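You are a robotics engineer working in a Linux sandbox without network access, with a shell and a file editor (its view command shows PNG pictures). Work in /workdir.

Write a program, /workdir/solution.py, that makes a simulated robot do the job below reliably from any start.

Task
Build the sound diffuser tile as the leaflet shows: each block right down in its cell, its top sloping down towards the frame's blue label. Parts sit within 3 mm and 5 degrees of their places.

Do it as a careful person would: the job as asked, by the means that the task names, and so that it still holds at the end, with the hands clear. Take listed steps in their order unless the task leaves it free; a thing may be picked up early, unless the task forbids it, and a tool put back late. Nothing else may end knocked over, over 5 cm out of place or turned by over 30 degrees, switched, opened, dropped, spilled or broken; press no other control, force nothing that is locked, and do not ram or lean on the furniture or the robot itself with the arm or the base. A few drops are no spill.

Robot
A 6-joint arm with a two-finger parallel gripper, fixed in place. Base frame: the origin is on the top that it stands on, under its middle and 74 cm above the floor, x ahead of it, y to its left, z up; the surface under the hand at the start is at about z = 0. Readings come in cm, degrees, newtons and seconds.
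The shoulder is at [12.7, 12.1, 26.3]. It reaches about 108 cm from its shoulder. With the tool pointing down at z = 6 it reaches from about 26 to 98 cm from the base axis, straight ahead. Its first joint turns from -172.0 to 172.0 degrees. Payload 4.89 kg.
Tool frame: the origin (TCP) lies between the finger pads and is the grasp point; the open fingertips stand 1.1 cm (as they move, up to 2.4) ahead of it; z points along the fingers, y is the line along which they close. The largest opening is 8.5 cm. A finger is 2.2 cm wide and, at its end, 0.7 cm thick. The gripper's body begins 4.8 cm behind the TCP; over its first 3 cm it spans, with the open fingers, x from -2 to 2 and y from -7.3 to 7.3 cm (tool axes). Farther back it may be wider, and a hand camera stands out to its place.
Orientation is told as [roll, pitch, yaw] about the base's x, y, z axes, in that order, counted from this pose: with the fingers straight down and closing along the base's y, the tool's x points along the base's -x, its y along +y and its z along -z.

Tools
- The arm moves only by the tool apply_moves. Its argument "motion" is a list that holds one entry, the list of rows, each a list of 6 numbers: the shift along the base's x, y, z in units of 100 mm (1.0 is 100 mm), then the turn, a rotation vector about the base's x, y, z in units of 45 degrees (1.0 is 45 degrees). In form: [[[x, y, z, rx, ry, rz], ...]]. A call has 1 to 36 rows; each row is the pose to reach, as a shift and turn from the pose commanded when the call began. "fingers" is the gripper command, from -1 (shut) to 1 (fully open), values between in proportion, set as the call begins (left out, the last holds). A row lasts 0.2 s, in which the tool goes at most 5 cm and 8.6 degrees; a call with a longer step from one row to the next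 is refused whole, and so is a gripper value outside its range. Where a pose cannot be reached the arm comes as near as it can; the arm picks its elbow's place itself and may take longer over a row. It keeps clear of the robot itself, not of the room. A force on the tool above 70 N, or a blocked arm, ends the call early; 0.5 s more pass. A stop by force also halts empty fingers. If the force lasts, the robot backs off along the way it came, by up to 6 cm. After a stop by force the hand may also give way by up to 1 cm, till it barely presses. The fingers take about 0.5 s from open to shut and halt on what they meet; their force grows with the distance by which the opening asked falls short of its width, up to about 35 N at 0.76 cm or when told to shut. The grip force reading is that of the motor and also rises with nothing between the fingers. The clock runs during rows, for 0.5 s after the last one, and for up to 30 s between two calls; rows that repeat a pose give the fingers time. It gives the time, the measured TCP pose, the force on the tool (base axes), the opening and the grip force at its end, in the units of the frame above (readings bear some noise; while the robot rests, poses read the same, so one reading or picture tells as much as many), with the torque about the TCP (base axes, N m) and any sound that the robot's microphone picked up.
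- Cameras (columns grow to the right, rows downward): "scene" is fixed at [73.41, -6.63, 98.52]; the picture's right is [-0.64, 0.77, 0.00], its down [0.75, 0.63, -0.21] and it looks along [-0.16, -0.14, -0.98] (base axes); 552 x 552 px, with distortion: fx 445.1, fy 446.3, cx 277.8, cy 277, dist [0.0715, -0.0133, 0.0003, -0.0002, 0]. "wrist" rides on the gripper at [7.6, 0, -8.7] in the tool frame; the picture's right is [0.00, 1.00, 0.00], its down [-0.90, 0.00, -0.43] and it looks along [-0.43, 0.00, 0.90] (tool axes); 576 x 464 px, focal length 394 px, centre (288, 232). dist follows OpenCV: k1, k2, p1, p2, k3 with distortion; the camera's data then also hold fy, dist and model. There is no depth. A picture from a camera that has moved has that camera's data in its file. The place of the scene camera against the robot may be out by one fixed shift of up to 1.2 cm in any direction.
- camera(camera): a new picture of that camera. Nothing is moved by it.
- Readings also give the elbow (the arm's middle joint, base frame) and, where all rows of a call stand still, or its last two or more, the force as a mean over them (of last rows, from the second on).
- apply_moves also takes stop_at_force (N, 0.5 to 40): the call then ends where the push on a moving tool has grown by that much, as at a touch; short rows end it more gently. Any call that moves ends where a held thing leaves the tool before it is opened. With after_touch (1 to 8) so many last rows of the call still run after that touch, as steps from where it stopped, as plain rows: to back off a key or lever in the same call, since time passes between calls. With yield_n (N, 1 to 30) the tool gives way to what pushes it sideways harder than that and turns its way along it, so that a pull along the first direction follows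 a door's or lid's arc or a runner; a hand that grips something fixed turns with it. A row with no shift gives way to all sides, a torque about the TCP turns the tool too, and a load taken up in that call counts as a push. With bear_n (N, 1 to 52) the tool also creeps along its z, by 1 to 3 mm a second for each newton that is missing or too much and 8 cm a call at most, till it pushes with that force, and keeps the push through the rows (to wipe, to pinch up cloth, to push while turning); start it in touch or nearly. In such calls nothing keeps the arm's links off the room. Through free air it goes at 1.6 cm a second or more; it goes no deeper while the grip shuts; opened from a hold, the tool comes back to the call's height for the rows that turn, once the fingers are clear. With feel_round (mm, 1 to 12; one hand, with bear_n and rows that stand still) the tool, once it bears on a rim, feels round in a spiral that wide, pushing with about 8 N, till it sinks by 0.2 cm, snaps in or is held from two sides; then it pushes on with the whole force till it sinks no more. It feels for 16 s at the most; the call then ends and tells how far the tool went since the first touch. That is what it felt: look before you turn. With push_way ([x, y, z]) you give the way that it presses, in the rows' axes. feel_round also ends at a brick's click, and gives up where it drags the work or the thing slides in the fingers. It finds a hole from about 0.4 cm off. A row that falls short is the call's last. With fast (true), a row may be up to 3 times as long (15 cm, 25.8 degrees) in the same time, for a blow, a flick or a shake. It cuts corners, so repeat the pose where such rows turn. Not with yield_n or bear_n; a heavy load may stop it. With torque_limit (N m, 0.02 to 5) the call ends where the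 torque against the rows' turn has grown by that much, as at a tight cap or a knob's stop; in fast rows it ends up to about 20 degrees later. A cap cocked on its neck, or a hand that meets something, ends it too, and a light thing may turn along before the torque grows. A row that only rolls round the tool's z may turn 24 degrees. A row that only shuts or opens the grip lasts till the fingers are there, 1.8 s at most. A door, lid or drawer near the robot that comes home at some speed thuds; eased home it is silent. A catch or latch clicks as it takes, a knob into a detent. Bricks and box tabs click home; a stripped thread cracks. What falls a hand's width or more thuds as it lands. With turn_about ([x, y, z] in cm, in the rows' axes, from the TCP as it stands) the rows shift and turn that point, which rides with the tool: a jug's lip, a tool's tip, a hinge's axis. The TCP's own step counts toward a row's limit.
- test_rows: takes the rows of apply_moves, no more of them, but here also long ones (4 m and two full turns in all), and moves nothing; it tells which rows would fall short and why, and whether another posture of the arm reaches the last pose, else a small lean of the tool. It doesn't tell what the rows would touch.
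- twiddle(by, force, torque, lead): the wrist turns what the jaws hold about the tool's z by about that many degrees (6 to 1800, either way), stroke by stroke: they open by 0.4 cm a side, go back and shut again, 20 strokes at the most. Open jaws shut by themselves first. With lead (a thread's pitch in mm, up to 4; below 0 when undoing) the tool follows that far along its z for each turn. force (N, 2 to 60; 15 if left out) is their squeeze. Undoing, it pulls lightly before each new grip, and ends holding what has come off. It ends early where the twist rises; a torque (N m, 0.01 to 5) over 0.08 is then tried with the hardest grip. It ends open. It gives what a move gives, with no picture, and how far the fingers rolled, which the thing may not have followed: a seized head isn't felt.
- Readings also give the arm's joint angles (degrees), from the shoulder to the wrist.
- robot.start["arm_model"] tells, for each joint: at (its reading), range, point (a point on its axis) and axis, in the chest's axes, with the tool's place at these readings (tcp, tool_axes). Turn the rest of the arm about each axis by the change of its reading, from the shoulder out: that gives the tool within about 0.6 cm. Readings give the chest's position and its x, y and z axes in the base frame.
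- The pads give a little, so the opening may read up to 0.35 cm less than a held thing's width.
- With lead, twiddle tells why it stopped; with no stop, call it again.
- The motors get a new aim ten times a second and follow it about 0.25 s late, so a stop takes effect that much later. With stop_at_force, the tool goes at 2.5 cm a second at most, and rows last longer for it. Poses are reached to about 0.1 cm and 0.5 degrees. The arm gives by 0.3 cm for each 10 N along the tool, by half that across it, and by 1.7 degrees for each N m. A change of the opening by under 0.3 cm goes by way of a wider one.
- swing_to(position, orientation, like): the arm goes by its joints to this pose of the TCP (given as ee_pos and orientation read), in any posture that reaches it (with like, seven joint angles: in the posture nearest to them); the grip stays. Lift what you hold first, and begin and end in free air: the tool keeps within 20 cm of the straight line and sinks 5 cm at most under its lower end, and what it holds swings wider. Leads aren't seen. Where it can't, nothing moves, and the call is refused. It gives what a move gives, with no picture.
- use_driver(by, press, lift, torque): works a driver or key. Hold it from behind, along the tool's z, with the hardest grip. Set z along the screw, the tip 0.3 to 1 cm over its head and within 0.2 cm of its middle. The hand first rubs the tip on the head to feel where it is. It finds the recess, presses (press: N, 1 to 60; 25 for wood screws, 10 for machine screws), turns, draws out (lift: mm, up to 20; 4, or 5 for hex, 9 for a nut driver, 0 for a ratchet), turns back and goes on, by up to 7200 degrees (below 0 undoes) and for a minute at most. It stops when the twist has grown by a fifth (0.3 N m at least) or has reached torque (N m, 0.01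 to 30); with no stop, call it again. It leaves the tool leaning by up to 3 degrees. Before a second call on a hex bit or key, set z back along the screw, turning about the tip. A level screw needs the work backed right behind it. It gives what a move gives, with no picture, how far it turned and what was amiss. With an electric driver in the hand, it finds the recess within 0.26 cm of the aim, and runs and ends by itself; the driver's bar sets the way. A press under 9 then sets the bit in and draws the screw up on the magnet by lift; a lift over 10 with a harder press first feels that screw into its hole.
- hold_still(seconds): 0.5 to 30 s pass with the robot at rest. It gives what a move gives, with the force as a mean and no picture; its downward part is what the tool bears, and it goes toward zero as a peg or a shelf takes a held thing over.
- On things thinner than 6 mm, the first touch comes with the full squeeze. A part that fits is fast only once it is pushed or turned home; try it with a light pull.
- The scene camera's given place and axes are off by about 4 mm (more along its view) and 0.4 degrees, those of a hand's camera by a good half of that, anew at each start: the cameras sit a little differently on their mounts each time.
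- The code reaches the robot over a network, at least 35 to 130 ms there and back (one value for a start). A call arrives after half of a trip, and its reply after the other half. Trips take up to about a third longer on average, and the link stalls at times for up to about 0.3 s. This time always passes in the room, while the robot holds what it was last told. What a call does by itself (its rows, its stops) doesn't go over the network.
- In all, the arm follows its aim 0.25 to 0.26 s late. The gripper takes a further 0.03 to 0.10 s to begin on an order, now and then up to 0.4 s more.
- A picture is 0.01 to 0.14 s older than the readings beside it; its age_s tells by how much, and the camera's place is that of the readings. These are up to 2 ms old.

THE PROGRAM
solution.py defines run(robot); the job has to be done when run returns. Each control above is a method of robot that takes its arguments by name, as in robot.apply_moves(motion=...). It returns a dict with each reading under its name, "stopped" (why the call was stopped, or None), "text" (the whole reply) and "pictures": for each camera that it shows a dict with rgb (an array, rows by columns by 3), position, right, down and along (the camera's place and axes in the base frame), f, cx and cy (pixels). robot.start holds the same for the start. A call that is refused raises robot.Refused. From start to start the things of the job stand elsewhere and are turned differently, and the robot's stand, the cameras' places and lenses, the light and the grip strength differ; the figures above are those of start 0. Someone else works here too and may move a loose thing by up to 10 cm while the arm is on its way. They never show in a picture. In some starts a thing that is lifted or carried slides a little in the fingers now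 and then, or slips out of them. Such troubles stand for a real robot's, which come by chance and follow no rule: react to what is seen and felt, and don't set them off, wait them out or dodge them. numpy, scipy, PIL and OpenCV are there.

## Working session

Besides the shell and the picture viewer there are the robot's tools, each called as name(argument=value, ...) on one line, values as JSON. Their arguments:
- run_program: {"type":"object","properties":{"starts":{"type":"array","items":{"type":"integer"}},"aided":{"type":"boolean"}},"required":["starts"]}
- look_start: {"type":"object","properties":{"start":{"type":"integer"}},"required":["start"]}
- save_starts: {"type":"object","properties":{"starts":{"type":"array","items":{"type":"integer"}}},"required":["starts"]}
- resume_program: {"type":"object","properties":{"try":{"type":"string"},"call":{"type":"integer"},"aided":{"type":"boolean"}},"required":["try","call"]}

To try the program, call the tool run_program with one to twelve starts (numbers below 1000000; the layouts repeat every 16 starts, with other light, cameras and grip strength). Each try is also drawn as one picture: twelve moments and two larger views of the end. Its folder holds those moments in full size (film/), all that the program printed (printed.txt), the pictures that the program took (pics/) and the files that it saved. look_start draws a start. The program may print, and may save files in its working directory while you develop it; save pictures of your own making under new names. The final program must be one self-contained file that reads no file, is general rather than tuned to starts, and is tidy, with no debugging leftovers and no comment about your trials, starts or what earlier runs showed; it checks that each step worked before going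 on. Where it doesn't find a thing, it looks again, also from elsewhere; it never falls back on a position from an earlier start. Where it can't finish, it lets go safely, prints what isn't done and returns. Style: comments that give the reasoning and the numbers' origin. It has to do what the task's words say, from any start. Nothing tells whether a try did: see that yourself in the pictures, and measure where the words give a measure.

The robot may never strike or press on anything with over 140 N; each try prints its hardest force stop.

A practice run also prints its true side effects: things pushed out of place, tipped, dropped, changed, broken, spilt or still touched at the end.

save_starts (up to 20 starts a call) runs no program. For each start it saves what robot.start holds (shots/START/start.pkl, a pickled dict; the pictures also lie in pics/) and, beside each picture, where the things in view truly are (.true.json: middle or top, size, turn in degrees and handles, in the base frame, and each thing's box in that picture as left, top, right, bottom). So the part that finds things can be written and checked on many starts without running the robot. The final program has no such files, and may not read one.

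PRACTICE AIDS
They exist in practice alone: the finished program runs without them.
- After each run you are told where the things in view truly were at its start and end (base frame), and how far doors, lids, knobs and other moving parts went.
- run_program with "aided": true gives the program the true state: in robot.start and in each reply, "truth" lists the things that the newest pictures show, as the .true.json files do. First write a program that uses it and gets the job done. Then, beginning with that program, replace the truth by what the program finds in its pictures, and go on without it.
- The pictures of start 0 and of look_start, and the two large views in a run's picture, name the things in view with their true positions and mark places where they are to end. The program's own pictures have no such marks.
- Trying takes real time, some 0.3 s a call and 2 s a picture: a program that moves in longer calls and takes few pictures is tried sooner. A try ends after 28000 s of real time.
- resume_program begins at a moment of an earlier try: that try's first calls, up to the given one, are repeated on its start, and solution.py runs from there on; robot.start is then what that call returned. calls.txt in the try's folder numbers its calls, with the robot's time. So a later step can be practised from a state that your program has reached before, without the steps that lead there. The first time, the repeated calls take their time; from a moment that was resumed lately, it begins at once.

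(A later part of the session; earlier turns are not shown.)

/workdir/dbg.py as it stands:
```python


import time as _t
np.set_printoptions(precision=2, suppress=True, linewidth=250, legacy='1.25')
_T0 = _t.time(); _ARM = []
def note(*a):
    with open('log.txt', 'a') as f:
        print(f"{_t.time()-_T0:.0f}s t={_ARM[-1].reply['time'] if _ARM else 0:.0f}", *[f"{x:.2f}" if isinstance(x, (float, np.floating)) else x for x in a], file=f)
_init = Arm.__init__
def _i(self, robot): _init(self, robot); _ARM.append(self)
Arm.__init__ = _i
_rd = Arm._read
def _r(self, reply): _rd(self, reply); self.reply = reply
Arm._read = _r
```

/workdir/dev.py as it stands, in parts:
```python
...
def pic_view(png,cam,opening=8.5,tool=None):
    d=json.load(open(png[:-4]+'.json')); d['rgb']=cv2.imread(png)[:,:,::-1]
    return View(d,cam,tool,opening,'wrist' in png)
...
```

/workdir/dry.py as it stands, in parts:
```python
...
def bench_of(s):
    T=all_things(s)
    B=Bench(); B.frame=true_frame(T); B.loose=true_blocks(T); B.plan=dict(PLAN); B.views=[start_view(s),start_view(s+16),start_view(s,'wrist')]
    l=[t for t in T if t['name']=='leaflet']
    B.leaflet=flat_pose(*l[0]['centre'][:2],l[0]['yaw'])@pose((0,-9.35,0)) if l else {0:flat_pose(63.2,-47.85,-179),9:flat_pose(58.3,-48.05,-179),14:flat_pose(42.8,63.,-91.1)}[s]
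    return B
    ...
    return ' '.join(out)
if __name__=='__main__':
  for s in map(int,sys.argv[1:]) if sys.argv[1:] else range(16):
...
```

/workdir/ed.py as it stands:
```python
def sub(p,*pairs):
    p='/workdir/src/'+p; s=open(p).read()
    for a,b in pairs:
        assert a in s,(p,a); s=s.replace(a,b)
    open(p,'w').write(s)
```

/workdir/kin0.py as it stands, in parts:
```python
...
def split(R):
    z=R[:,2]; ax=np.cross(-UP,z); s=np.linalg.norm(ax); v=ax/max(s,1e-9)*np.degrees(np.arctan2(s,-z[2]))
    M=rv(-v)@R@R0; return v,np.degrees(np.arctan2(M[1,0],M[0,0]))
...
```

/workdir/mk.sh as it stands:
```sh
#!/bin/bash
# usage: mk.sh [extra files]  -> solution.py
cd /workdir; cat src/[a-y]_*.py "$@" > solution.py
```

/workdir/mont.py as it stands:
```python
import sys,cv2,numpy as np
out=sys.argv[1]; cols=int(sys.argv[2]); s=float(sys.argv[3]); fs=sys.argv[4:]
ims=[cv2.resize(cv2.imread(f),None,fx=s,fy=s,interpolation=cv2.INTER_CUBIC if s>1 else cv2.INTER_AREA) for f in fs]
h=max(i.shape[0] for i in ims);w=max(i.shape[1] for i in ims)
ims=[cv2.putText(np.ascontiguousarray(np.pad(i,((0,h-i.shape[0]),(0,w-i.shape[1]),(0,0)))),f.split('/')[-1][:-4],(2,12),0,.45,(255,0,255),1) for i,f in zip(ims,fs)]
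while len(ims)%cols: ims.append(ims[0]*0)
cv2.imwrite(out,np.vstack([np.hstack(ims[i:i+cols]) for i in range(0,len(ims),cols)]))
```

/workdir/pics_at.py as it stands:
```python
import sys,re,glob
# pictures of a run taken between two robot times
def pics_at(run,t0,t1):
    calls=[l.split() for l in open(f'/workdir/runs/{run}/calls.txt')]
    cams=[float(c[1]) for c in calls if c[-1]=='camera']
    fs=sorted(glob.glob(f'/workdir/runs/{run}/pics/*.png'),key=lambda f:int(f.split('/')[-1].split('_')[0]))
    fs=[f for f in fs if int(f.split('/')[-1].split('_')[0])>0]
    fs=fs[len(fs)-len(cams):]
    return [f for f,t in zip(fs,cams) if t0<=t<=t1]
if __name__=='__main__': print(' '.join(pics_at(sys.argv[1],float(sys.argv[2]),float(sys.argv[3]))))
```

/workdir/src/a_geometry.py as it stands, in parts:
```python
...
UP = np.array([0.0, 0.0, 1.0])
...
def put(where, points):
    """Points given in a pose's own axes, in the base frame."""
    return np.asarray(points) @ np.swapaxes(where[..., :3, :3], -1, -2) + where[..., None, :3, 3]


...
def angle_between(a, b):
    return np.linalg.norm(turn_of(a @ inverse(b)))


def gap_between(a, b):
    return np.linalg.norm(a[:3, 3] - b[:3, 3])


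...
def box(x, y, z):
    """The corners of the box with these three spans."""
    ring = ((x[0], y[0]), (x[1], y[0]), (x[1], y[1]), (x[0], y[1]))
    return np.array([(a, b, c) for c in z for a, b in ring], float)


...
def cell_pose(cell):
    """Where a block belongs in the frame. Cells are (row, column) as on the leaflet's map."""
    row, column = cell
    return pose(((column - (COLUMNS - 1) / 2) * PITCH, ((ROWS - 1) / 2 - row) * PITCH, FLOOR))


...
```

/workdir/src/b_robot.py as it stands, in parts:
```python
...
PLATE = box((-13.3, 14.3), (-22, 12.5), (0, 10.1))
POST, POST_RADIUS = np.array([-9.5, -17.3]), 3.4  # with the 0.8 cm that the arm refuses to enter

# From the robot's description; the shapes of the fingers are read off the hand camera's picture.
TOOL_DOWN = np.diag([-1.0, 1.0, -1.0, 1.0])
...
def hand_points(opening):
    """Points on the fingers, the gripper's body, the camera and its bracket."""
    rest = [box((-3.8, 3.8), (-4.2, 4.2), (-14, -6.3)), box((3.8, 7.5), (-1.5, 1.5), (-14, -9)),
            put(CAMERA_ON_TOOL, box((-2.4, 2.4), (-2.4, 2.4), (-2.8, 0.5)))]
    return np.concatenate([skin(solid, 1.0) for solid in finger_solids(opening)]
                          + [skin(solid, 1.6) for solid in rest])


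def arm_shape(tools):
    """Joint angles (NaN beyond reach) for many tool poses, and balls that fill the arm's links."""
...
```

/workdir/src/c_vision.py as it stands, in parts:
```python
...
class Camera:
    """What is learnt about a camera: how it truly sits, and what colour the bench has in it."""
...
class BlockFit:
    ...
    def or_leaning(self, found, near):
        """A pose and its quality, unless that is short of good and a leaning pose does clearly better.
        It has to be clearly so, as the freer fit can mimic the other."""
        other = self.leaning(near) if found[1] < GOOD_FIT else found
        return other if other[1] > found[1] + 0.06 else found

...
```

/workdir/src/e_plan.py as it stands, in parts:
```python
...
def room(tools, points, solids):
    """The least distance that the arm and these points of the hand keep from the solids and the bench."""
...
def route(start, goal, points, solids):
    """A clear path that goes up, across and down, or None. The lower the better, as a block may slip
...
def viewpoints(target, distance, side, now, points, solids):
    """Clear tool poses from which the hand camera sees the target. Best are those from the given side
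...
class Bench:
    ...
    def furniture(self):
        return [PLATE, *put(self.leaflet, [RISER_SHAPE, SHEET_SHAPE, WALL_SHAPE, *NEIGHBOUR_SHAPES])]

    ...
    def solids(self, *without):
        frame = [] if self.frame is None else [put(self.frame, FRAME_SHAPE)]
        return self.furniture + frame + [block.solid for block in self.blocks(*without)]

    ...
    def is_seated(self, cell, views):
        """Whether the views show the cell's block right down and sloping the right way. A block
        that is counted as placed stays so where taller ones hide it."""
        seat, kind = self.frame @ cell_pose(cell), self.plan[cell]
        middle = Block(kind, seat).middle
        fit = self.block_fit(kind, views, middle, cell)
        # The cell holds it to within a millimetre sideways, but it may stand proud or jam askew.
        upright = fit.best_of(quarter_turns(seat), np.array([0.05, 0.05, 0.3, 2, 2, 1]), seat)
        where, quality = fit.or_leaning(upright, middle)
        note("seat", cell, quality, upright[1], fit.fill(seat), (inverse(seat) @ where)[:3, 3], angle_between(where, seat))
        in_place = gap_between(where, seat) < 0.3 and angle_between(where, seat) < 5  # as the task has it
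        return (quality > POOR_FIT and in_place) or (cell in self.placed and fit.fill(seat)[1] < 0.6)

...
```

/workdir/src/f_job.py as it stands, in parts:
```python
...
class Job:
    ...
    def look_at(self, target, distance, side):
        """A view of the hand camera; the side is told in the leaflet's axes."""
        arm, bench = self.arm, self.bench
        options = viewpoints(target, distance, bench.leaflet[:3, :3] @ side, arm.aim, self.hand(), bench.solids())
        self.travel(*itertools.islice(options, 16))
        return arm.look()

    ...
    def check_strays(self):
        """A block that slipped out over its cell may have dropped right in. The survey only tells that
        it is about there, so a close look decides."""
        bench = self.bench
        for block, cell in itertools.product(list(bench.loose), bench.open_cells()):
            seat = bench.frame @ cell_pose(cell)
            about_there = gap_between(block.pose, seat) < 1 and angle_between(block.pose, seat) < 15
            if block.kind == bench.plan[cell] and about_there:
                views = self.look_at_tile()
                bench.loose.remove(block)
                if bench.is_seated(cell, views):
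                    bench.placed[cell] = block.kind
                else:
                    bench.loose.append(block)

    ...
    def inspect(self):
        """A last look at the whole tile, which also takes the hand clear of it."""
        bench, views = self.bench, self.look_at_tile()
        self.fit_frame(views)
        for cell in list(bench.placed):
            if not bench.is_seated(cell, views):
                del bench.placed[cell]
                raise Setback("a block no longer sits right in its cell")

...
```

```bash
cd /workdir && python - <<'EOF'
from ed import sub
sub('b_robot.py',
('''POST, POST_RADIUS = np.array([-9.5, -17.3]), 3.4  # with the 0.8 cm that the arm refuses to enter
''','''POST, POST_RADIUS = np.array([-9.5, -17.3]), 3.4  # with the 0.8 cm that the arm refuses to enter
POST_HEAD = box((-9, 9), (-9, 9), (82, 100)) + np.r_[POST, 0]  # where test_rows says the arm would meet it
'''))
sub('e_plan.py',
('''        return [PLATE, *put(''','''        return [PLATE, POST_HEAD, *put('''),
('''        where, quality = fit.or_leaning(upright, middle)
''','''        # Among taller blocks too little of it shows to tell a leaning pose from an upright one.
        where, quality = upright if cell in self.placed else fit.or_leaning(upright, middle)
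'''))
sub('f_job.py',
('''        """A last look at the whole tile, which also takes the hand clear of it."""
''','''        """A last look at the whole tile, which also takes the hand clear of it. A block that is in
        doubt gets a look from straight above, where its neighbours hide none of its top."""
'''),
('''            if not bench.is_seated(cell, views):
                del bench.placed[cell]
''','''            above = (bench.frame @ cell_pose(cell))[:3, 3] + 6 * UP
            if not (bench.is_seated(cell, views) or bench.is_seated(cell, [self.look_at(above, 30, UP)])):
                del bench.placed[cell]
'''),
('''            seat = bench.frame @ cell_pose(cell)
            about_there = gap_between(block.pose, seat) < 1 and angle_between(block.pose, seat) < 15
            if block.kind == bench.plan[cell] and about_there:
''','''            if block.kind == bench.plan[cell] and gap_between(block.pose, bench.frame @ cell_pose(cell)) < 1:
'''))
EOF
python pics_at.py 028_start83 85 95; cat > t44.py <<'EOF'
exec(open('dry.py').read().split("if __name__")[0])
from pics_at import pics_at
B=bench_of(3)
f=[p for p in pics_at('028_start83',85,95) if 'wrist' in p][-1]
now=pic_view(f,Camera(.3)).tool
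print(now[:3,3],arm_shape(now[None])[0])
pts=hand_points(8.5)
print('room',room(now,pts,B.solids()))
for along in (0,30,-30):
    target=put(B.leaflet,[(along,-19,3)])[0]
    opts=list(itertools.islice(viewpoints(target,52,B.leaflet[:3,:3]@(0,-.3,1),now,pts,B.solids()),16))
    print(along,len(opts),[route(now,o,pts,B.solids()) is not None for o in opts])
    print(np.array([arm_shape(o[None])[0][0] for o in opts[:4]]).round(0))
EOF
python t44.py
```

```text
/workdir/runs/028_start83/pics/051_wrist.png /workdir/runs/028_start83/pics/052_scene.png /workdir/runs/028_start83/pics/054_wrist.png /workdir/runs/028_start83/pics/057_wrist.png /workdir/runs/028_start83/pics/058_scene.png
[  5.13 -21.29  43.59] [[-131.22  -46.21  118.25   71.97   90.06   18.92]]
room 4.0
0 16 [True, True, True, True, True, False, False, False, True, False, False, False, True, False, False, False]
[[-84.  -3.  95.  91.  90.  51.]
 [-86.  -6.  97.  91.  90.  34.]
 [-82.  -0.  92.  91.  90.  68.]
 [-89.  -8.  99.  91.  90.  16.]]
30 16 [True, True, True, True, True, True, True, True, True, True, True, True, True, True, True, True]
[[-131.  -41.  117.   76.   90.    4.]
 [-118.  -65.  130.   79.   94.   16.]
 [-111.  -46.  126.   99.  105. -143.]
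 [-102.  -37.  122.   96.  111. -120.]]
-30 16 [False, False, False, False, False, False, False, False, False, False, True, False, True, False, True, True]
[[-69.  41.  35.  76.  90.  66.]
 [-70.  36.  43.  79.  90.  50.]
 [-69.  47.  24.  71.  90.  81.]
 [-72.  33.  49.  81.  90.  33.]]
```

```bash
cd /workdir && ls runs/028_start67 && python dry.py 3 5 && ./mk.sh dbg.py && df -h . | tail -1
```

```text
calls.txt
film
film.png
log.txt
pics
printed.txt
solution.py
3 10 y Y>/15 y t/15 t t w w W>#100/60 w r R>/45 r 10 4.8s
5 10 PULL(3.4,8) y Y> y t t t w w#20 w r r/15 10 2.8s
/dev/vda        252G  4.1G   78G   6% /
```

run_program(starts=[131,65,68,71,72,75,77,78,79,69,73,70])

```text
start 131: the program ran to its end; ended at 773 s after 338 calls; force stops 0; side effects: none; picture: runs/030_start131/film.png
truly, at the start (base frame, cm): diffuser frame middle [14.2, -57.0, 1.3], turned 137.0 degrees; short diffuser block middle [32.7, -41.3, 2.3], turned -113.0 degrees; short diffuser block middle [10.4, -30.5, 2.3], turned 104.0 degrees; medium diffuser block middle [24.1, -31.8, 3.5], turned -51.0 degrees; medium diffuser block middle [42.3, -65.6, 3.5], turned 0.0 degrees; medium diffuser block middle [4.0, -35.0, 3.5], turned 58.0 degrees; tall diffuser block middle [27.3, -65.9, 4.8], turned 134.0 degrees; tall diffuser block middle [-10.1, -27.3, 4.8], turned 17.0 degrees; tall diffuser block middle [31.8, -71.9, 4.8], turned 36.0 degrees; tallest diffuser block middle [-6.7, -44.8, 6.0], turned 108.0 degrees; tallest diffuser block middle [32.3, -80.8, 6.0], turned -38.0 degrees
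truly, at the end (base frame, cm): diffuser frame middle [14.2, -57.0, 1.3], turned 136.0 degrees; short diffuser block middle [12.6, -62.2, 3.4], turned 136.0 degrees; short diffuser block middle [19.3, -55.1, 3.4], turned 136.0 degrees; medium diffuser block middle [22.9, -58.5, 4.6], turned 136.0 degrees; medium diffuser block middle [12.4, -55.3, 4.6], turned 136.0 degrees; medium diffuser block middle [5.5, -55.4, 4.6], turned 136.0 degrees; tall diffuser block middle [16.1, -65.6, 5.9], turned 136.0 degrees; tall diffuser block middle [8.9, -51.9, 5.9], turned 136.0 degrees; tall diffuser block middle [15.7, -51.8, 5.9], turned 137.0 degrees; tallest diffuser block middle [16.0, -58.7, 7.1], turned 136.0 degrees; tallest diffuser block middle [9.0, -58.8, 7.1], turned 136.0 degrees; leaflet middle [-2.2, -71.5, 20.3], turned 135.0 degrees
Looking again: the block was lost in lifting it.
Looking again: the arm was stopped on its way.
Looking again: the arm was stopped on its way.
Looking again: the arm was stopped on its way.
The tile is built.

start 65: the program ran to its end; ended at 432 s after 209 calls; force stops 0; side effects: none; picture: runs/030_start65/film.png
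truly, at the start (base frame, cm): diffuser frame middle [57.7, -34.8, 1.3], turned 162.0 degrees; short diffuser block middle [63.6, -14.5, 2.3], turned -103.0 degrees; short diffuser block middle [33.9, -12.3, 2.3], turned -159.0 degrees; medium diffuser block middle [51.2, -15.7, 3.5], turned -12.0 degrees; medium diffuser block middle [90.8, -24.1, 3.5], turned -108.0 degrees; medium diffuser block middle [37.1, -30.9, 3.5], turned 105.0 degrees; tall diffuser block middle [82.6, -32.4, 4.8], turned -64.0 degrees; tall diffuser block middle [29.9, -33.6, 4.8], turned -8.0 degrees; tall diffuser block middle [85.7, -40.1, 4.8], turned -34.0 degrees; tallest diffuser block middle [33.5, -42.6, 6.0], turned 137.0 degrees; tallest diffuser block middle [98.1, -36.1, 6.0], turned 147.0 degrees
truly, at the end (base frame, cm): diffuser frame middle [57.9, -34.2, 1.3], turned 163.0 degrees; short diffuser block middle [58.8, -39.6, 3.4], turned 162.0 degrees; short diffuser block middle [61.8, -30.3, 3.4], turned 163.0 degrees; medium diffuser block middle [49.5, -36.7, 4.6], turned 163.0 degrees; medium diffuser block middle [66.4, -31.7, 4.6], turned 162.0 degrees; medium diffuser block middle [55.7, -33.5, 4.6], turned 163.0 degrees; tall diffuser block middle [63.5, -41.0, 5.9], turned 162.0 degrees; tall diffuser block middle [57.1, -28.8, 5.9], turned 163.0 degrees; tall diffuser block middle [51.0, -32.0, 5.9], turned 163.0 degrees; tallest diffuser block middle [54.2, -38.1, 7.1], turned 163.0 degrees; tallest diffuser block middle [60.3, -34.9, 7.1], turned 162.0 degrees; leaflet middle [58.1, -57.7, 20.3], turned -179.0 degrees
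The tile is built.

start 68: the program ran to its end; ended at 430 s after 206 calls; force stops 0; side effects: none; picture: runs/030_start68/film.png
truly, at the start (base frame, cm): diffuser frame middle [35.7, -42.7, 1.3], turned 174.0 degrees; short diffuser block middle [24.0, -24.7, 2.3], turned -23.0 degrees; short diffuser block middle [23.3, -72.0, 2.3], turned -66.0 degrees; medium diffuser block middle [11.8, -50.0, 3.5], turned 113.0 degrees; medium diffuser block middle [15.9, -30.3, 3.5], turned 156.0 degrees; medium diffuser block middle [34.4, -56.7, 3.5], turned 159.0 degrees; tall diffuser block middle [35.5, -25.5, 4.8], turned 43.0 degrees; tall diffuser block middle [48.5, -72.2, 4.8], turned 39.0 degrees; tall diffuser block middle [49.0, -15.1, 4.8], turned -83.0 degrees; tallest diffuser block middle [39.9, -64.8, 6.0], turned -116.0 degrees; tallest diffuser block middle [32.9, -11.9, 6.0], turned -153.0 degrees
truly, at the end (base frame, cm): diffuser frame middle [34.7, -42.9, 1.3], turned -170.0 degrees; short diffuser block middle [37.9, -47.2, 3.4], turned -170.0 degrees; short diffuser block middle [36.2, -37.7, 3.4], turned -170.0 degrees; medium diffuser block middle [41.0, -36.8, 4.6], turned -170.0 degrees; medium diffuser block middle [32.3, -43.3, 4.6], turned -170.0 degrees; medium diffuser block middle [28.3, -49.0, 4.6], turned -170.0 degrees; tall diffuser block middle [31.4, -38.6, 5.9], turned -170.0 degrees; tall diffuser block middle [27.5, -44.2, 5.9], turned -169.0 degrees; tall diffuser block middle [42.8, -46.4, 5.9], turned -170.0 degrees; tallest diffuser block middle [33.1, -48.2, 7.1], turned -170.0 degrees; tallest diffuser block middle [37.0, -42.5, 7.1], turned -170.0 degrees; leaflet middle [57.6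, -41.2, 20.3], turned -87.0 degrees
The tile is built.

start 71: the program ran to its end; ended at 685 s after 308 calls; force stops 0; side effects: none; picture: runs/030_start71/film.png
truly, at the start (base frame, cm): diffuser frame middle [67.7, -35.8, 1.3], turned -98.0 degrees; short diffuser block middle [84.2, -23.1, 2.3], turned -118.0 degrees; short diffuser block middle [38.4, -23.2, 2.3], turned -151.0 degrees; medium diffuser block middle [51.5, -22.6, 3.5], turned 38.0 degrees; medium diffuser block middle [81.3, -7.5, 3.5], turned 167.0 degrees; medium diffuser block middle [48.5, -33.9, 3.5], turned 161.0 degrees; tall diffuser block middle [84.0, -39.3, 4.8], turned -161.0 degrees; tall diffuser block middle [40.4, -31.7, 4.8], turned 38.0 degrees; tall diffuser block middle [92.0, -33.1, 4.8], turned 19.0 degrees; tallest diffuser block middle [45.3, -41.8, 6.0], turned 174.0 degrees; tallest diffuser block middle [97.3, -25.5, 6.0], turned -144.0 degrees; leaflet middle [67.8, -56.8, 20.3], turned 179.0 degrees; output valve middle [21.4, -29.0, 5.5], turned 180.0 degrees; valve shield middle [20.7, -37.5, 2.7], turned 0.0 degrees; small valve middle [18.4, -23.0, 3.9], turned 180.0 degrees; rectifier valve middle [15.2, -29.0, 5.7], turned -180.0 degrees
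truly, at the end (base frame, cm): diffuser frame middle [67.4, -34.8, 1.3], turned -82.0 degrees; short diffuser block middle [71.9, -31.7, 3.4], turned -82.0 degrees; short diffuser block middle [62.2, -33.0, 3.4], turned -82.0 degrees; medium diffuser block middle [67.8, -37.2, 4.6], turned -83.0 degrees; medium diffuser block middle [61.6, -28.2, 4.6], turned -82.0 degrees; medium diffuser block middle [73.3, -41.4, 4.6], turned -82.0 degrees; tall diffuser block middle [71.3, -26.9, 5.9], turned -82.0 degrees; tall diffuser block middle [68.5, -42.1, 5.9], turned -82.0 degrees; tall diffuser block middle [62.9, -37.9, 5.9], turned -82.0 degrees; tallest diffuser block middle [72.6, -36.5, 7.1], turned -82.0 degrees; tallest diffuser block middle [67.1, -32.4, 7.1], turned -82.0 degrees; leaflet middle [67.8, -56.8, 20.3], turned 179.0 degrees
Looking again: the arm was stopped on its way.
Looking again: the arm was stopped on its way.
Looking again: the arm was stopped on its way.
Looking again: a white block is not where it was.
The tile is built.

start 72: the program ran to its end; ended at 473 s after 222 calls; force stops 0; side effects: none; picture: runs/030_start72/film.png
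truly, at the start (base frame, cm): diffuser frame middle [47.6, -36.3, 1.3], turned -65.0 degrees; short diffuser block middle [67.1, -20.7, 2.3], turned -117.0 degrees; short diffuser block middle [14.6, -32.2, 2.3], turned -154.0 degrees; medium diffuser block middle [37.5, -16.1, 3.5], turned -52.0 degrees; medium diffuser block middle [80.0, -28.8, 3.5], turned -170.0 degrees; medium diffuser block middle [30.0, -25.1, 3.5], turned 62.0 degrees; tall diffuser block middle [65.8, -32.6, 4.8], turned -66.0 degrees; tall diffuser block middle [21.7, -40.7, 4.8], turned 18.0 degrees; tall diffuser block middle [68.4, -39.5, 4.8], turned -4.0 degrees; tallest diffuser block middle [28.8, -39.7, 6.0], turned -16.0 degrees; tallest diffuser block middle [78.4, -41.7, 6.0], turned 104.0 degrees; leaflet middle [47.5, -57.5, 20.3], turned -178.0 degrees; valve shield middle [0.7, -37.5, 2.7], turned 0.0 degrees; valve shield middle [-6.3, -37.5, 2.7], turned 0.0 degrees; output valve middle [1.4, -29.0, 5.5], turned 180.0 degrees; rectifier valve middle [-4.8, -29.0, 5.7], turned -180.0 degrees
truly, at the end (base frame, cm): diffuser frame middle [47.2, -35.5, 1.3], turned -65.0 degrees; short diffuser block middle [50.5, -31.3, 3.4], turned -65.0 degrees; short diffuser block middle [41.7, -35.5, 3.4], turned -65.0 degrees; medium diffuser block middle [48.2, -37.8, 4.6], turned -65.0 degrees; medium diffuser block middle [39.6, -31.1, 4.6], turned -65.0 degrees; medium diffuser block middle [54.7, -40.1, 4.6], turned -65.0 degrees; tall diffuser block middle [48.4, -26.8, 5.9], turned -64.0 degrees; tall diffuser block middle [50.3, -42.1, 5.9], turned -64.0 degrees; tall diffuser block middle [43.8, -39.8, 5.9], turned -64.0 degrees; tallest diffuser block middle [52.6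, -35.7, 7.1], turned -65.0 degrees; tallest diffuser block middle [46.1, -33.4, 7.1], turned -64.0 degrees; leaflet middle [47.5, -57.5, 20.3], turned -178.0 degrees
Looking again: the arm was stopped on its way.
The tile is built.

start 75: the program ran to its end; ended at 573 s after 249 calls; force stops 0; side effects: none; picture: runs/030_start75/film.png
truly, at the start (base frame, cm): diffuser frame middle [55.6, -26.7, 1.3], turned 83.0 degrees; short diffuser block middle [73.5, -19.4, 2.3], turned -97.0 degrees; short diffuser block middle [27.8, -28.7, 2.3], turned -150.0 degrees; medium diffuser block middle [39.5, -23.5, 3.5], turned -21.0 degrees; medium diffuser block middle [84.9, -20.4, 3.5], turned -11.0 degrees; medium diffuser block middle [41.2, -38.4, 3.5], turned 115.0 degrees; tall diffuser block middle [79.9, -31.6, 4.8], turned 165.0 degrees; tall diffuser block middle [18.5, -25.2, 4.8], turned 102.0 degrees; tall diffuser block middle [72.9, -40.9, 4.8], turned -11.0 degrees; tallest diffuser block middle [29.9, -42.0, 6.0], turned -1.0 degrees; tallest diffuser block middle [89.3, -29.5, 6.0], turned -74.0 degrees; output valve middle [11.4, -29.0, 5.5], turned 180.0 degrees; small valve middle [8.4, -23.0, 3.9], turned 180.0 degrees; leaflet middle [58.2, -57.6, 20.3], turned 180.0 degrees
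truly, at the end (base frame, cm): diffuser frame middle [55.6, -26.7, 1.3], turned 84.0 degrees; short diffuser block middle [50.5, -28.7, 3.4], turned 84.0 degrees; short diffuser block middle [60.2, -29.7, 3.4], turned 84.0 degrees; medium diffuser block middle [51.6, -18.9, 4.6], turned 85.0 degrees; medium diffuser block middle [59.7, -34.5, 4.6], turned 84.0 degrees; medium diffuser block middle [55.9, -24.3, 4.6], turned 84.0 degrees; tall diffuser block middle [60.7, -24.8, 5.9], turned 84.0 degrees; tall diffuser block middle [56.5, -19.4, 5.9], turned 84.0 degrees; tall diffuser block middle [50.0, -33.5, 5.9], turned 84.0 degrees; tallest diffuser block middle [51.0, -23.8, 7.1], turned 84.0 degrees; tallest diffuser block middle [55.4, -29.2, 7.1], turned 84.0 degrees; leaflet middle [58.2, -57.6, 20.3], turned 180.0 degrees
Looking again: no white block can be gripped.
Looking again: the arm was stopped on its way.
The tile is built.

start 77: the program ran to its end; ended at 438 s after 208 calls; force stops 0; side effects: none; picture: runs/030_start77/film.png
truly, at the start (base frame, cm): diffuser frame middle [55.8, -31.9, 1.3], turned 173.0 degrees; short diffuser block middle [80.9, -24.4, 2.3], turned -67.0 degrees; short diffuser block middle [28.1, -34.9, 2.3], turned 154.0 degrees; medium diffuser block middle [37.4, -20.2, 3.5], turned -4.0 degrees; medium diffuser block middle [82.8, -16.1, 3.5], turned 91.0 degrees; medium diffuser block middle [38.9, -30.8, 3.5], turned 87.0 degrees; tall diffuser block middle [76.7, -34.9, 4.8], turned 4.0 degrees; tall diffuser block middle [22.7, -22.9, 4.8], turned -164.0 degrees; tall diffuser block middle [76.3, -41.7, 4.8], turned -24.0 degrees; tallest diffuser block middle [38.8, -41.3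, 6.0], turned -129.0 degrees; tallest diffuser block middle [96.2, -36.1, 6.0], turned 154.0 degrees
truly, at the end (base frame, cm): diffuser frame middle [55.9, -31.6, 1.3], turned 173.0 degrees; short diffuser block middle [58.9, -27.0, 3.4], turned 173.0 degrees; short diffuser block middle [57.8, -36.8, 3.4], turned 173.0 degrees; medium diffuser block middle [53.5, -31.3, 4.6], turned 174.0 degrees; medium diffuser block middle [63.8, -27.6, 4.6], turned 174.0 degrees; medium diffuser block middle [48.1, -35.6, 4.6], turned 174.0 degrees; tall diffuser block middle [62.6, -37.3, 5.9], turned 174.0 degrees; tall diffuser block middle [48.7, -30.8, 5.9], turned 174.0 degrees; tall diffuser block middle [54.0, -26.5, 5.9], turned 174.0 degrees; tallest diffuser block middle [53.0, -36.2, 7.1], turned 173.0 degrees; tallest diffuser block middle [58.3, -31.9, 7.1], turned 173.0 degrees; leaflet middle [58.4, -58.3, 20.3], turned -179.0 degrees
The tile is built.

start 78: the program ran to its end; ended at 639 s after 308 calls; force stops 0; side effects: none; picture: runs/030_start78/film.png
truly, at the start (base frame, cm): diffuser frame middle [23.0, 63.2, 1.3], turned -89.0 degrees; short diffuser block middle [13.4, 83.3, 2.3], turned -18.0 degrees; short diffuser block middle [7.6, 37.7, 2.3], turned -114.0 degrees; medium diffuser block middle [15.4, 47.8, 3.5], turned 97.0 degrees; medium diffuser block middle [24.2, 89.5, 3.5], turned 139.0 degrees; medium diffuser block middle [34.1, 47.6, 3.5], turned 168.0 degrees; tall diffuser block middle [27.2, 80.3, 4.8], turned -13.0 degrees; tall diffuser block middle [26.6, 36.4, 4.8], turned 152.0 degrees; tall diffuser block middle [38.5, 86.8, 4.8], turned 165.0 degrees; tallest diffuser block middle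 [37.3, 35.1, 6.0], turned -150.0 degrees; tallest diffuser block middle [33.6, 95.3, 6.0], turned -132.0 degrees; valve shield middle [32.5, 15.7, 2.7], turned 90.0 degrees; output valve middle [24.0, 16.4, 5.5], turned -90.0 degrees; rectifier valve middle [24.0, 10.2, 5.7], turned -90.0 degrees; valve shield middle [32.5, 8.7, 2.7], turned 90.0 degrees; small valve middle [18.0, 13.4, 3.9], turned -90.0 degrees
truly, at the end (base frame, cm): diffuser frame middle [22.8, 63.2, 1.3], turned -88.0 degrees; short diffuser block middle [27.6, 65.8, 3.4], turned -88.0 degrees; short diffuser block middle [17.8, 65.4, 3.4], turned -87.0 degrees; medium diffuser block middle [27.9, 56.1, 4.6], turned -88.0 degrees; medium diffuser block middle [17.6, 70.4, 4.6], turned -88.0 degrees; medium diffuser block middle [22.9, 60.8, 4.6], turned -88.0 degrees; tall diffuser block middle [27.4, 70.7, 5.9], turned -88.0 degrees; tall diffuser block middle [18.0, 60.6, 5.9], turned -88.0 degrees; tall diffuser block middle [23.0, 55.9, 5.9], turned -88.0 degrees; tallest diffuser block middle [27.7, 60.9, 7.1], turned -88.0 degrees; tallest diffuser block middle [22.7, 65.6, 7.1], turned -88.0 degrees; leaflet middle [52.4, 63.0, 20.3], turned -90.0 degrees
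Looking again: the arm was stopped on its way.
Looking again: a teal block is not where it was.
Looking again: the arm was stopped on its way.
The tile is built.

start 79: the program ran to its end; ended at 556 s after 248 calls; force stops 0; side effects: none; picture: runs/030_start79/film.png
truly, at the start (base frame, cm): diffuser frame middle [61.9, -36.7, 1.3], turned 173.0 degrees; short diffuser block middle [73.1, -13.6, 2.3], turned -92.0 degrees; short diffuser block middle [33.9, -16.0, 2.3], turned 156.0 degrees; medium diffuser block middle [43.8, -23.3, 3.5], turned 110.0 degrees; medium diffuser block middle [85.4, -11.3, 3.5], turned 31.0 degrees; medium diffuser block middle [41.1, -32.5, 3.5], turned 100.0 degrees; tall diffuser block middle [69.8, -20.6, 4.8], turned -161.0 degrees; tall diffuser block middle [33.4, -31.6, 4.8], turned 113.0 degrees; tall diffuser block middle [88.2, -38.2, 4.8], turned 83.0 degrees; tallest diffuser block middle [37.6, -39.5, 6.0], turned -173.0 degrees; tallest diffuser block middle [89.9, -24.0, 6.0], turned -156.0 degrees
truly, at the end (base frame, cm): diffuser frame middle [62.1, -36.2, 1.3], turned 174.0 degrees; short diffuser block middle [65.0, -31.6, 3.4], turned 174.0 degrees; short diffuser block middle [64.0, -41.2, 3.4], turned 174.0 degrees; medium diffuser block middle [59.7, -35.9, 4.6], turned 174.0 degrees; medium diffuser block middle [69.9, -32.1, 4.6], turned 174.0 degrees; medium diffuser block middle [54.3, -40.2, 4.6], turned 174.0 degrees; tall diffuser block middle [68.9, -41.8, 5.9], turned 174.0 degrees; tall diffuser block middle [54.9, -35.4, 5.9], turned 174.0 degrees; tall diffuser block middle [60.2, -31.1, 5.9], turned 174.0 degrees; tallest diffuser block middle [59.2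, -40.8, 7.1], turned 174.0 degrees; tallest diffuser block middle [64.6, -36.4, 7.1], turned 174.0 degrees; leaflet middle [63.5, -57.6, 20.3], turned -179.0 degrees
Looking again: the arm was stopped on its way.
Looking again: the arm was stopped on its way.
The tile is built.

start 69: the program ran to its end; ended at 505 s after 228 calls; force stops 0; side effects: none; picture: runs/030_start69/film.png
truly, at the start (base frame, cm): diffuser frame middle [55.8, -41.3, 1.3], turned 3.0 degrees; short diffuser block middle [81.8, -24.9, 2.3], turned -120.0 degrees; short diffuser block middle [30.4, -24.1, 2.3], turned 167.0 degrees; medium diffuser block middle [47.9, -19.9, 3.5], turned 41.0 degrees; medium diffuser block middle [85.9, -8.2, 3.5], turned 95.0 degrees; medium diffuser block middle [39.7, -23.9, 3.5], turned 75.0 degrees; tall diffuser block middle [72.7, -33.5, 4.8], turned 44.0 degrees; tall diffuser block middle [81.2, -42.5, 4.8], turned 42.0 degrees; tallest diffuser block middle [32.6, -46.3, 6.0], turned 20.0 degrees; tallest diffuser block middle [89.3, -40.3, 6.0], turned -60.0 degrees; leaflet middle [58.0, -57.4, 20.3], turned 180.0 degrees
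truly, at the end (base frame, cm): diffuser frame middle [55.8, -37.5, 1.3], turned 3.0 degrees; short diffuser block middle [53.6, -42.5, 3.4], turned 3.0 degrees; short diffuser block middle [53.1, -32.8, 3.4], turned 2.0 degrees; medium diffuser block middle [62.9, -32.3, 4.6], turned 3.0 degrees; medium diffuser block middle [48.7, -42.8, 4.6], turned 3.0 degrees; medium diffuser block middle [58.2, -37.4, 4.6], turned 3.0 degrees; tall diffuser block middle [48.2, -33.0, 5.9], turned 3.0 degrees; tall diffuser block middle [58.5, -42.3, 5.9], turned 3.0 degrees; tall diffuser block middle [63.0, -37.2, 5.9], turned 3.0 degrees; tallest diffuser block middle [58.0, -32.5, 7.1], turned 3.0 degrees; tallest diffuser block middle [53.4, -37.7, 7.1], turned 3.0 degrees; leaflet middle [58.0, -57.4, 20.3], turned 180.0 degrees
The tile is built.

start 73: the program ran to its end; ended at 483 s after 227 calls; force stops 0; side effects: none; picture: runs/030_start73/film.png
truly, at the start (base frame, cm): diffuser frame middle [59.4, -38.8, 1.3], turned 80.0 degrees; short diffuser block middle [69.8, -15.6, 2.3], turned -125.0 degrees; short diffuser block middle [30.4, -15.0, 2.3], turned -148.0 degrees; medium diffuser block middle [44.4, -22.6, 3.5], turned 132.0 degrees; medium diffuser block middle [85.3, -24.1, 3.5], turned 122.0 degrees; medium diffuser block middle [41.9, -33.3, 3.5], turned 90.0 degrees; tall diffuser block middle [74.6, -32.7, 4.8], turned -154.0 degrees; tall diffuser block middle [32.2, -43.7, 4.8], turned 87.0 degrees; tall diffuser block middle [78.9, -40.5, 4.8], turned 16.0 degrees; tallest diffuser block middle [41.6, -42.9, 6.0], turned 144.0 degrees; tallest diffuser block middle [90.9, -37.0, 6.0], turned -172.0 degrees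; valve shield middle [10.7, -37.5, 2.7], turned 0.0 degrees; valve shield middle [3.7, -37.5, 2.7], turned 0.0 degrees; output valve middle [11.4, -29.0, 5.5], turned -180.0 degrees; rectifier valve middle [5.2, -29.0, 5.7], turned -180.0 degrees; valve shield middle [-3.3, -37.5, 2.7], turned 0.0 degrees
truly, at the end (base frame, cm): diffuser frame middle [59.7, -34.8, 1.3], turned 96.0 degrees; short diffuser block middle [55.1, -37.8, 3.4], turned 96.0 degrees; short diffuser block middle [64.8, -36.7, 3.4], turned 97.0 degrees; medium diffuser block middle [59.4, -32.4, 4.6], turned 96.0 degrees; medium diffuser block middle [65.4, -41.6, 4.6], turned 96.0 degrees; medium diffuser block middle [54.0, -28.1, 4.6], turned 96.0 degrees; tall diffuser block middle [64.3, -31.9, 5.9], turned 97.0 degrees; tall diffuser block middle [58.9, -27.6, 5.9], turned 96.0 degrees; tall diffuser block middle [55.7, -42.7, 5.9], turned 97.0 degrees; tallest diffuser block middle [54.6, -33.0, 7.1], turned 96.0 degrees; tallest diffuser block middle [60.0, -37.3, 7.1], turned 96.0 degrees; leaflet middle [58.4, -57.4, 20.3], turned -179.0 degrees
The tile is built.

start 70: the program ran to its end; ended at 578 s after 279 calls; force stops 0; side effects: none; picture: runs/030_start70/film.png
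truly, at the start (base frame, cm): diffuser frame middle [68.1, -34.8, 1.3], turned 35.0 degrees; short diffuser block middle [74.7, -14.5, 2.3], turned -94.0 degrees; short diffuser block middle [38.1, -20.7, 2.3], turned 148.0 degrees; medium diffuser block middle [62.3, -14.7, 3.5], turned 9.0 degrees; medium diffuser block middle [88.7, -10.4, 3.5], turned -114.0 degrees; medium diffuser block middle [47.1, -23.4, 3.5], turned 83.0 degrees; tall diffuser block middle [93.3, -29.2, 4.8], turned -44.0 degrees; tall diffuser block middle [33.1, -36.1, 4.8], turned -97.0 degrees; tall diffuser block middle [87.6, -39.5, 4.8], turned 23.0 degrees; tallest diffuser block middle [41.6, -31.3, 6.0], turned 170.0 degrees; tallest diffuser block middle [101.0, -38.4, 6.0], turned 34.0 degrees; leaflet middle [68.6, -56.8, 20.3], turned -180.0 degrees; output valve middle [21.4, -29.0, 5.5], turned 180.0 degrees; valve shield middle [20.7, -37.5, 2.7], turned 0.0 degrees; rectifier valve middle [15.2, -29.0, 5.7], turned -180.0 degrees
truly, at the end (base frame, cm): diffuser frame middle [68.4, -34.3, 1.3], turned 28.0 degrees; short diffuser block middle [64.0, -31.2, 3.4], turned 28.0 degrees; short diffuser block middle [68.5, -39.8, 3.4], turned 28.0 degrees; medium diffuser block middle [72.7, -26.6, 4.6], turned 28.0 degrees; medium diffuser block middle [64.2, -42.1, 4.6], turned 28.0 degrees; medium diffuser block middle [70.6, -33.2, 4.6], turned 28.0 degrees; tall diffuser block middle [72.8, -37.6, 5.9], turned 28.0 degrees; tall diffuser block middle [74.9, -31.0, 5.9], turned 28.0 degrees; tall diffuser block middle [59.7, -33.5, 5.9], turned 28.0 degrees; tallest diffuser block middle [68.4, -28.9, 7.1], turned 28.0 degrees; tallest diffuser block middle [66.3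, -35.5, 7.1], turned 28.0 degrees; leaflet middle [68.6, -56.8, 20.3], turned -180.0 degrees
Looking again: the arm was stopped on its way.
The tile is built.
```

```bash
cd /workdir; for d in runs/030_*; do grep -H "SETBACK" $d/log.txt | sed 's/runs.030_//; s/.log.txt:[0-9]*s//; s/; the commanded pose is now the measured one//' | cut -c1-170; done; echo; grep -B3 -A8 "no white" runs/030_start75/log.txt | grep -v "   cand" | cut -c1-220; grep "survey" runs/030_start75/log.txt | cut -c1-60
```

```text
start131 t=75 SETBACK the block was lost in lifting it stopped in row 5: the held thing left the tool [ 32.69 -41.25   7.56] 
start131 t=268 SETBACK the arm was stopped on its way stopped in row 14: the held thing left the tool [ 21.56 -39.75  21.51] 
start131 t=395 SETBACK the arm was stopped on its way stopped in row 11: the held thing left the tool [ 26.68 -39.15  23.84] 
start131 t=552 SETBACK the arm was stopped on its way stopped in row 19: the held thing left the tool [ 30.43 -47.28  19.56] 
start70 t=118 SETBACK the arm was stopped on its way stopped in row 7: the held thing left the tool [ 39.43 -21.69  19.85] 
start71 t=296 SETBACK the arm was stopped on its way stopped in row 8: the held thing left the tool [ 90.7  -34.11  23.06] 
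start71 t=342 SETBACK the arm was stopped on its way stopped in row 11: the held thing left the tool [ 49.81 -35.97  24.3 ] 
start71 t=389 SETBACK the arm was stopped on its way stopped in row 7: the held thing left the tool [ 46.31 -34.66  23.51] 
start71 t=559 SETBACK a white block is not where it was None [ 54.58 -14.63  17.08] 
start72 t=409 SETBACK the arm was stopped on its way stopped in row 11: the held thing left the tool [ 72.26 -42.25  27.08] 
start75 t=330 SETBACK no white block can be gripped None [ 60.37 -24.68  17.17] 
start75 t=470 SETBACK the arm was stopped on its way stopped in row 11: the held thing left the tool [ 62.95 -31.75  27.12] 
start78 t=105 SETBACK the arm was stopped on its way stopped in row 4: the force on the tool changed by as much as was asked; the commanded pose now lies on the row's lin
start78 t=238 SETBACK a teal block is not where it was None [15.35 47.84  5.78] 
start78 t=512 SETBACK the arm was stopped on its way stopped in row 13: the held thing left the tool [31.11 55.83 26.12] 
start79 t=209 SETBACK the arm was stopped on its way stopped in row 15: the held thing left the tool [ 59.63 -36.21  17.84] 
start79 t=301 SETBACK the arm was stopped on its way stopped in row 18: the held thing left the tool [ 78.7  -22.73  21.54] 

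448s t=326 in (2, 2) -0.05 [-0.64 -0.1  10.32]
452s t=330 frame 0.74 [ 0.01 -0.01] 0.08
453s t=330 seat (2, 2) 0.95 0.95 (0.9857785, 1.0) [ 0.   -0.01 -0.02] 0.48
454s t=330 SETBACK no white block can be gripped None [ 60.37 -24.68  17.17] 
473s t=344 frame 0.61 [ 0.23 -0.22] 0.48
473s t=344 cameras [-0.03  0.2  -0.46  0.28  0.25 -0.44] [-0.7   0.46 -0.49 -0.04 -0.05 -0.83]
85s t=38 survey [] 30 [('r', 89.2, -29.2, 5.6, -75, 1.0), ('
493s t=344 survey [] 15 [('r', 30.0, -42.0, 5.6, -1, 1.0), (
641s t=482 survey [] 26 [('r', 72.7, -24.8, 2.2, 174, 0.0)]
```

```bash
cd /workdir && grep -B12 -A8 "t=105 SETBACK" runs/030_start78/log.txt | grep -v "   cand" | cut -c1-330; echo; grep "cand white\|survey" runs/030_start75/log.txt | cut -c1-420; grep -A12 "t=344 survey" runs/030_start75/log.txt | cut -c1-130; python pics_at.py 030_start78 85 125
```

```text
66s t=44 survey [] 36 [('r', 33.4, 95.4, 5.6, -132, 1.0), ('r', 37.3, 35.2, 5.6, 29, 1.0), ('t', 24.1, 89.6, 3.1, 139, 1.0), ('t', 15.4, 47.8, 3.1, 97, 1.0), ('t', 34.1, 47.7, 3.1, 168, 1.0), ('y', 13.3, 83.3, 1.8, -18, 1.0), ('y', 7.6, 37.7, 1.8, -113, 1.0), ('w', 38.3, 86.9, 4.3, 166, 1.0), ('w', 27.0, 80.4, 4.3, -13, 1.0), ('
78s t=57 examine yellow 0.85 0.89 0.07 0.54 1.00 0.00
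84s t=62 before closing 0.75 0.02 [-0.07 -0.03  0.  ]
102s t=73 hold 0.82 [0.01 0.03 0.1 ] 1.11
102s t=73 frame 0.85 [0.02 0.1 ] 0.09
107s t=77   first 1.16 [0.03 0.09] [0.3 0.7 1.6]
112s t=80   push {} -0.09 [ 0.01 -1.59  7.39]
112s t=80 in (0, 1) -0.09 [ 0.01 -1.59  7.39]
117s t=83 frame 0.83 [-0.03 -0.18] 0.11
117s t=83 seat (0, 1) 0.86 0.86 (0.846044, 1.0) [-0.   -0.01 -0.12] 0.81
126s t=89 examine yellow 0.90 0.88 0.02 0.02 1.00 0.00
133s t=94 before closing 0.79 0.04 [ 0.03  0.11 -0.15]
147s t=105 SETBACK the arm was stopped on its way stopped in row 4: the force on the tool changed by as much as was asked; the commanded pose now lies on the row's line, as far along as the tool got [17.93 66.09  8.91] 
175s t=129 frame 0.76 [-0.39 -0.25] 0.23
175s t=129 cameras [ 0.07  0.04 -0.19 -0.25 -0.16 -0.22] [-0.34 -0.05 -0.3   0.01 -0.2   0.27]

53s t=38    cand white False [ 79.94 -31.45   4.32] 1.00 0.80 (0.9736229, 1.0)
54s t=38    cand white False [ 72.95 -40.74   4.32] 1.00 0.87 (0.96699697, 1.0)
55s t=38    cand white False [ 18.05 -25.58   4.33] 1.00 0.62 (0.7249623, 1.0)
56s t=38    cand white False [ 73.   -40.56   4.33] 1.00 0.43 (0.017680142, 0.061281383)
57s t=38    cand white False [ 15.38 -26.85   4.32] 1.00 0.60 (0.75708926, 1.0)
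57s t=38    cand white False [52.54 15.22  4.32] 1.00 0.50 (1.0, 1.0)
66s t=38    cand white True [ 16.94 -25.67   4.03] -0.93 0.70 (0.8672855, 1.0)
70s t=38    cand white True [52.73 15.36  4.32] 1.00 0.50 (1.0, 1.0)
72s t=38    cand white True [ 13.38 -28.24   2.23] 0.00 0.55 (0.529412, 0.597723)
74s t=38    cand white True [60.02 15.13  4.32] 1.00 0.50 (1.0, 1.0)
79s t=38    cand white True [  1.61 -21.06   4.32] 1.00 0.76 (0.7836269, 0.16987179)
84s t=38    cand white True [65.13 14.39  4.32] 1.00 0.50 (1.0, 1.0)
85s t=38 survey [] 30 [('r', 89.2, -29.2, 5.6, -75, 1.0), ('r', 30.0, -42.1, 5.6, 0, 1.0), ('t', 84.9, -20.1, 3.1, -10, 1.0), ('t', 41.3, -38.4, 3.1, 116, 1.0), ('t', 39.5, -23.3, 3.1, -20, 1.0), ('y', 73.4, -19.2, 1.8, -96, 1.0), ('y', 27.8, -28.7, 1.8, -152, 1.0), ('w', 79.9, -31.4, 4.3, 167, 1.0), ('w', 72.9, -40.7, 4.3, -11, 1.0), ('w', 1.6, -21.1, 4.3, 79, 1.0)]
475s t=344    cand white False [ 18.34 -25.12   4.32] 1.00 0.73 (0.8151133, 1.0)
475s t=344    cand white False [ 16.94 -25.24   4.33] 1.00 0.58 (0.78011423, 1.0)
476s t=344    cand white False [  2.16 -29.56   4.33] 1.00 0.49 (0.52145946, 1.0)
476s t=344    cand white False [57.53 13.39  4.32] 1.00 0.50 (1.0, 1.0)
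476s t=344    cand white False [49.8  13.85  4.32] 1.00 0.50 (1.0, 1.0)
476s t=344    cand white False [42.17 13.21  4.32] 1.00 0.50 (1.0, 1.0)
479s t=344    cand white True [ 18.27 -25.06   4.33] 1.00 0.76 (0.8136256, 1.0)
481s t=344    cand white True [ 93.75 -68.61   4.03] -0.93 0.71 (0.9749689, 1.0)
483s t=344    cand white True [ 12.59 -28.6    4.33] 1.00 0.49 (0.49866566, 1.0)
486s t=344    cand white True [51.54 13.63  4.33] 1.00 0.50 (1.0, 1.0)
491s t=344    cand white True [38.87 13.03  4.32] 1.00 0.50 (0.99846905, 1.0)
493s t=344    cand white True [34.41 12.83  4.33] 1.00 0.50 (0.99994636, 1.0)
493s t=344 survey [] 15 [('r', 30.0, -42.0, 5.6, -1, 1.0), ('r', 89.1, -29.1, 5.6, -74, 1.0), ('w', 18.3, -25.1, 4.3, -168, 1.0)]
641s t=482 survey [] 26 [('r', 72.7, -24.8, 2.2, 174, 0.0)]
493s t=344 survey [] 15 [('r', 30.0, -42.0, 5.6, -1, 1.0), ('r', 89.1, -29.1, 5.6, -74, 1.0), ('w', 18.3, -25.1, 4.3, -168, 1.0)]
515s t=366 examine white 0.80 0.89 0.15 89.09 1.00 0.00
523s t=370 examine white 0.83 0.88 0.02 0.02 1.00 0.00
528s t=379 before closing 0.79 0.02 [ 0.06 -0.06 -0.04]
539s t=386 hold 0.91 [0.04 0.05 0.03] 0.20
539s t=386 frame 0.72 [ 0.01 -0.07] 0.10
548s t=394   first 1.17 [-0.05  0.01] [-0.6 -1.  -1. ]
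551s t=396   push {} -0.05 [-1.26 -0.61  7.43]
551s t=396 in (1, 3) -0.05 [-1.26 -0.61  7.43]
555s t=400 frame 0.71 [-0.02  0.01] 0.03
555s t=400 seat (1, 3) 0.98 0.98 (0.989514, 1.0) [ 0.01 -0.   -0.04] 0.32
565s t=409 examine red 0.79 0.92 0.25 0.45 1.00 0.00
570s t=417 before closing 0.91 0.04 [-0.05 -0.03 -0.14]
/workdir/runs/030_start78/pics/056_wrist.png /workdir/runs/030_start78/pics/060_wrist.png /workdir/runs/030_start78/pics/073_wrist.png /workdir/runs/030_start78/pics/074_scene.png
```

```bash
cd /workdir && grep "survey" runs/030_start78/log.txt | sed -n 2p | cut -c1-500; grep -n "" runs/030_start78/calls.txt | sed -n 58,75p | tr '\n' ';'; python mont.py v/a.png 3 0.8 runs/030_start78/pics/060_wrist.png runs/030_start78/pics/073_wrist.png $(python pics_at.py 030_start78 122 127 | tr ' ' '\n' | grep wrist | tail -1)
```

```text
187s t=129 survey [] 39 [('r', 33.4, 95.4, 5.6, -131, 1.0), ('r', 37.3, 35.2, 5.6, -151, 1.0), ('t', 24.1, 89.6, 3.1, 140, 1.0), ('t', 15.4, 47.9, 3.1, 8, 1.0), ('t', 34.1, 47.7, 3.1, 168, 1.0), ('w', 38.3, 86.9, 4.3, 165, 1.0), ('w', 27.0, 80.4, 4.3, -13, 1.0), ('w', 26.6, 36.5, 4.3, 152, 1.0), ('y', 17.9, 65.4, 3.5, -90, 0.94)]
58:58 117.3 s camera;59:59 117.4 s camera;60:60 121.6 s apply_moves;61:61 125.6 s apply_moves;62:62 125.6 s camera;63:63 128.9 s apply_moves;64:64 129.0 s camera;65:65 129.1 s camera;66:66 142.5 s apply_moves;67:67 142.5 s camera;68:68 147.2 s apply_moves;69:69 147.2 s camera;70:70 152.3 s apply_moves;71:71 155.3 s apply_moves;72:72 157.2 s apply_moves;73:73 157.2 s camera;74:74 161.9 s apply_moves;75:75 165.7 s apply_moves;
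```

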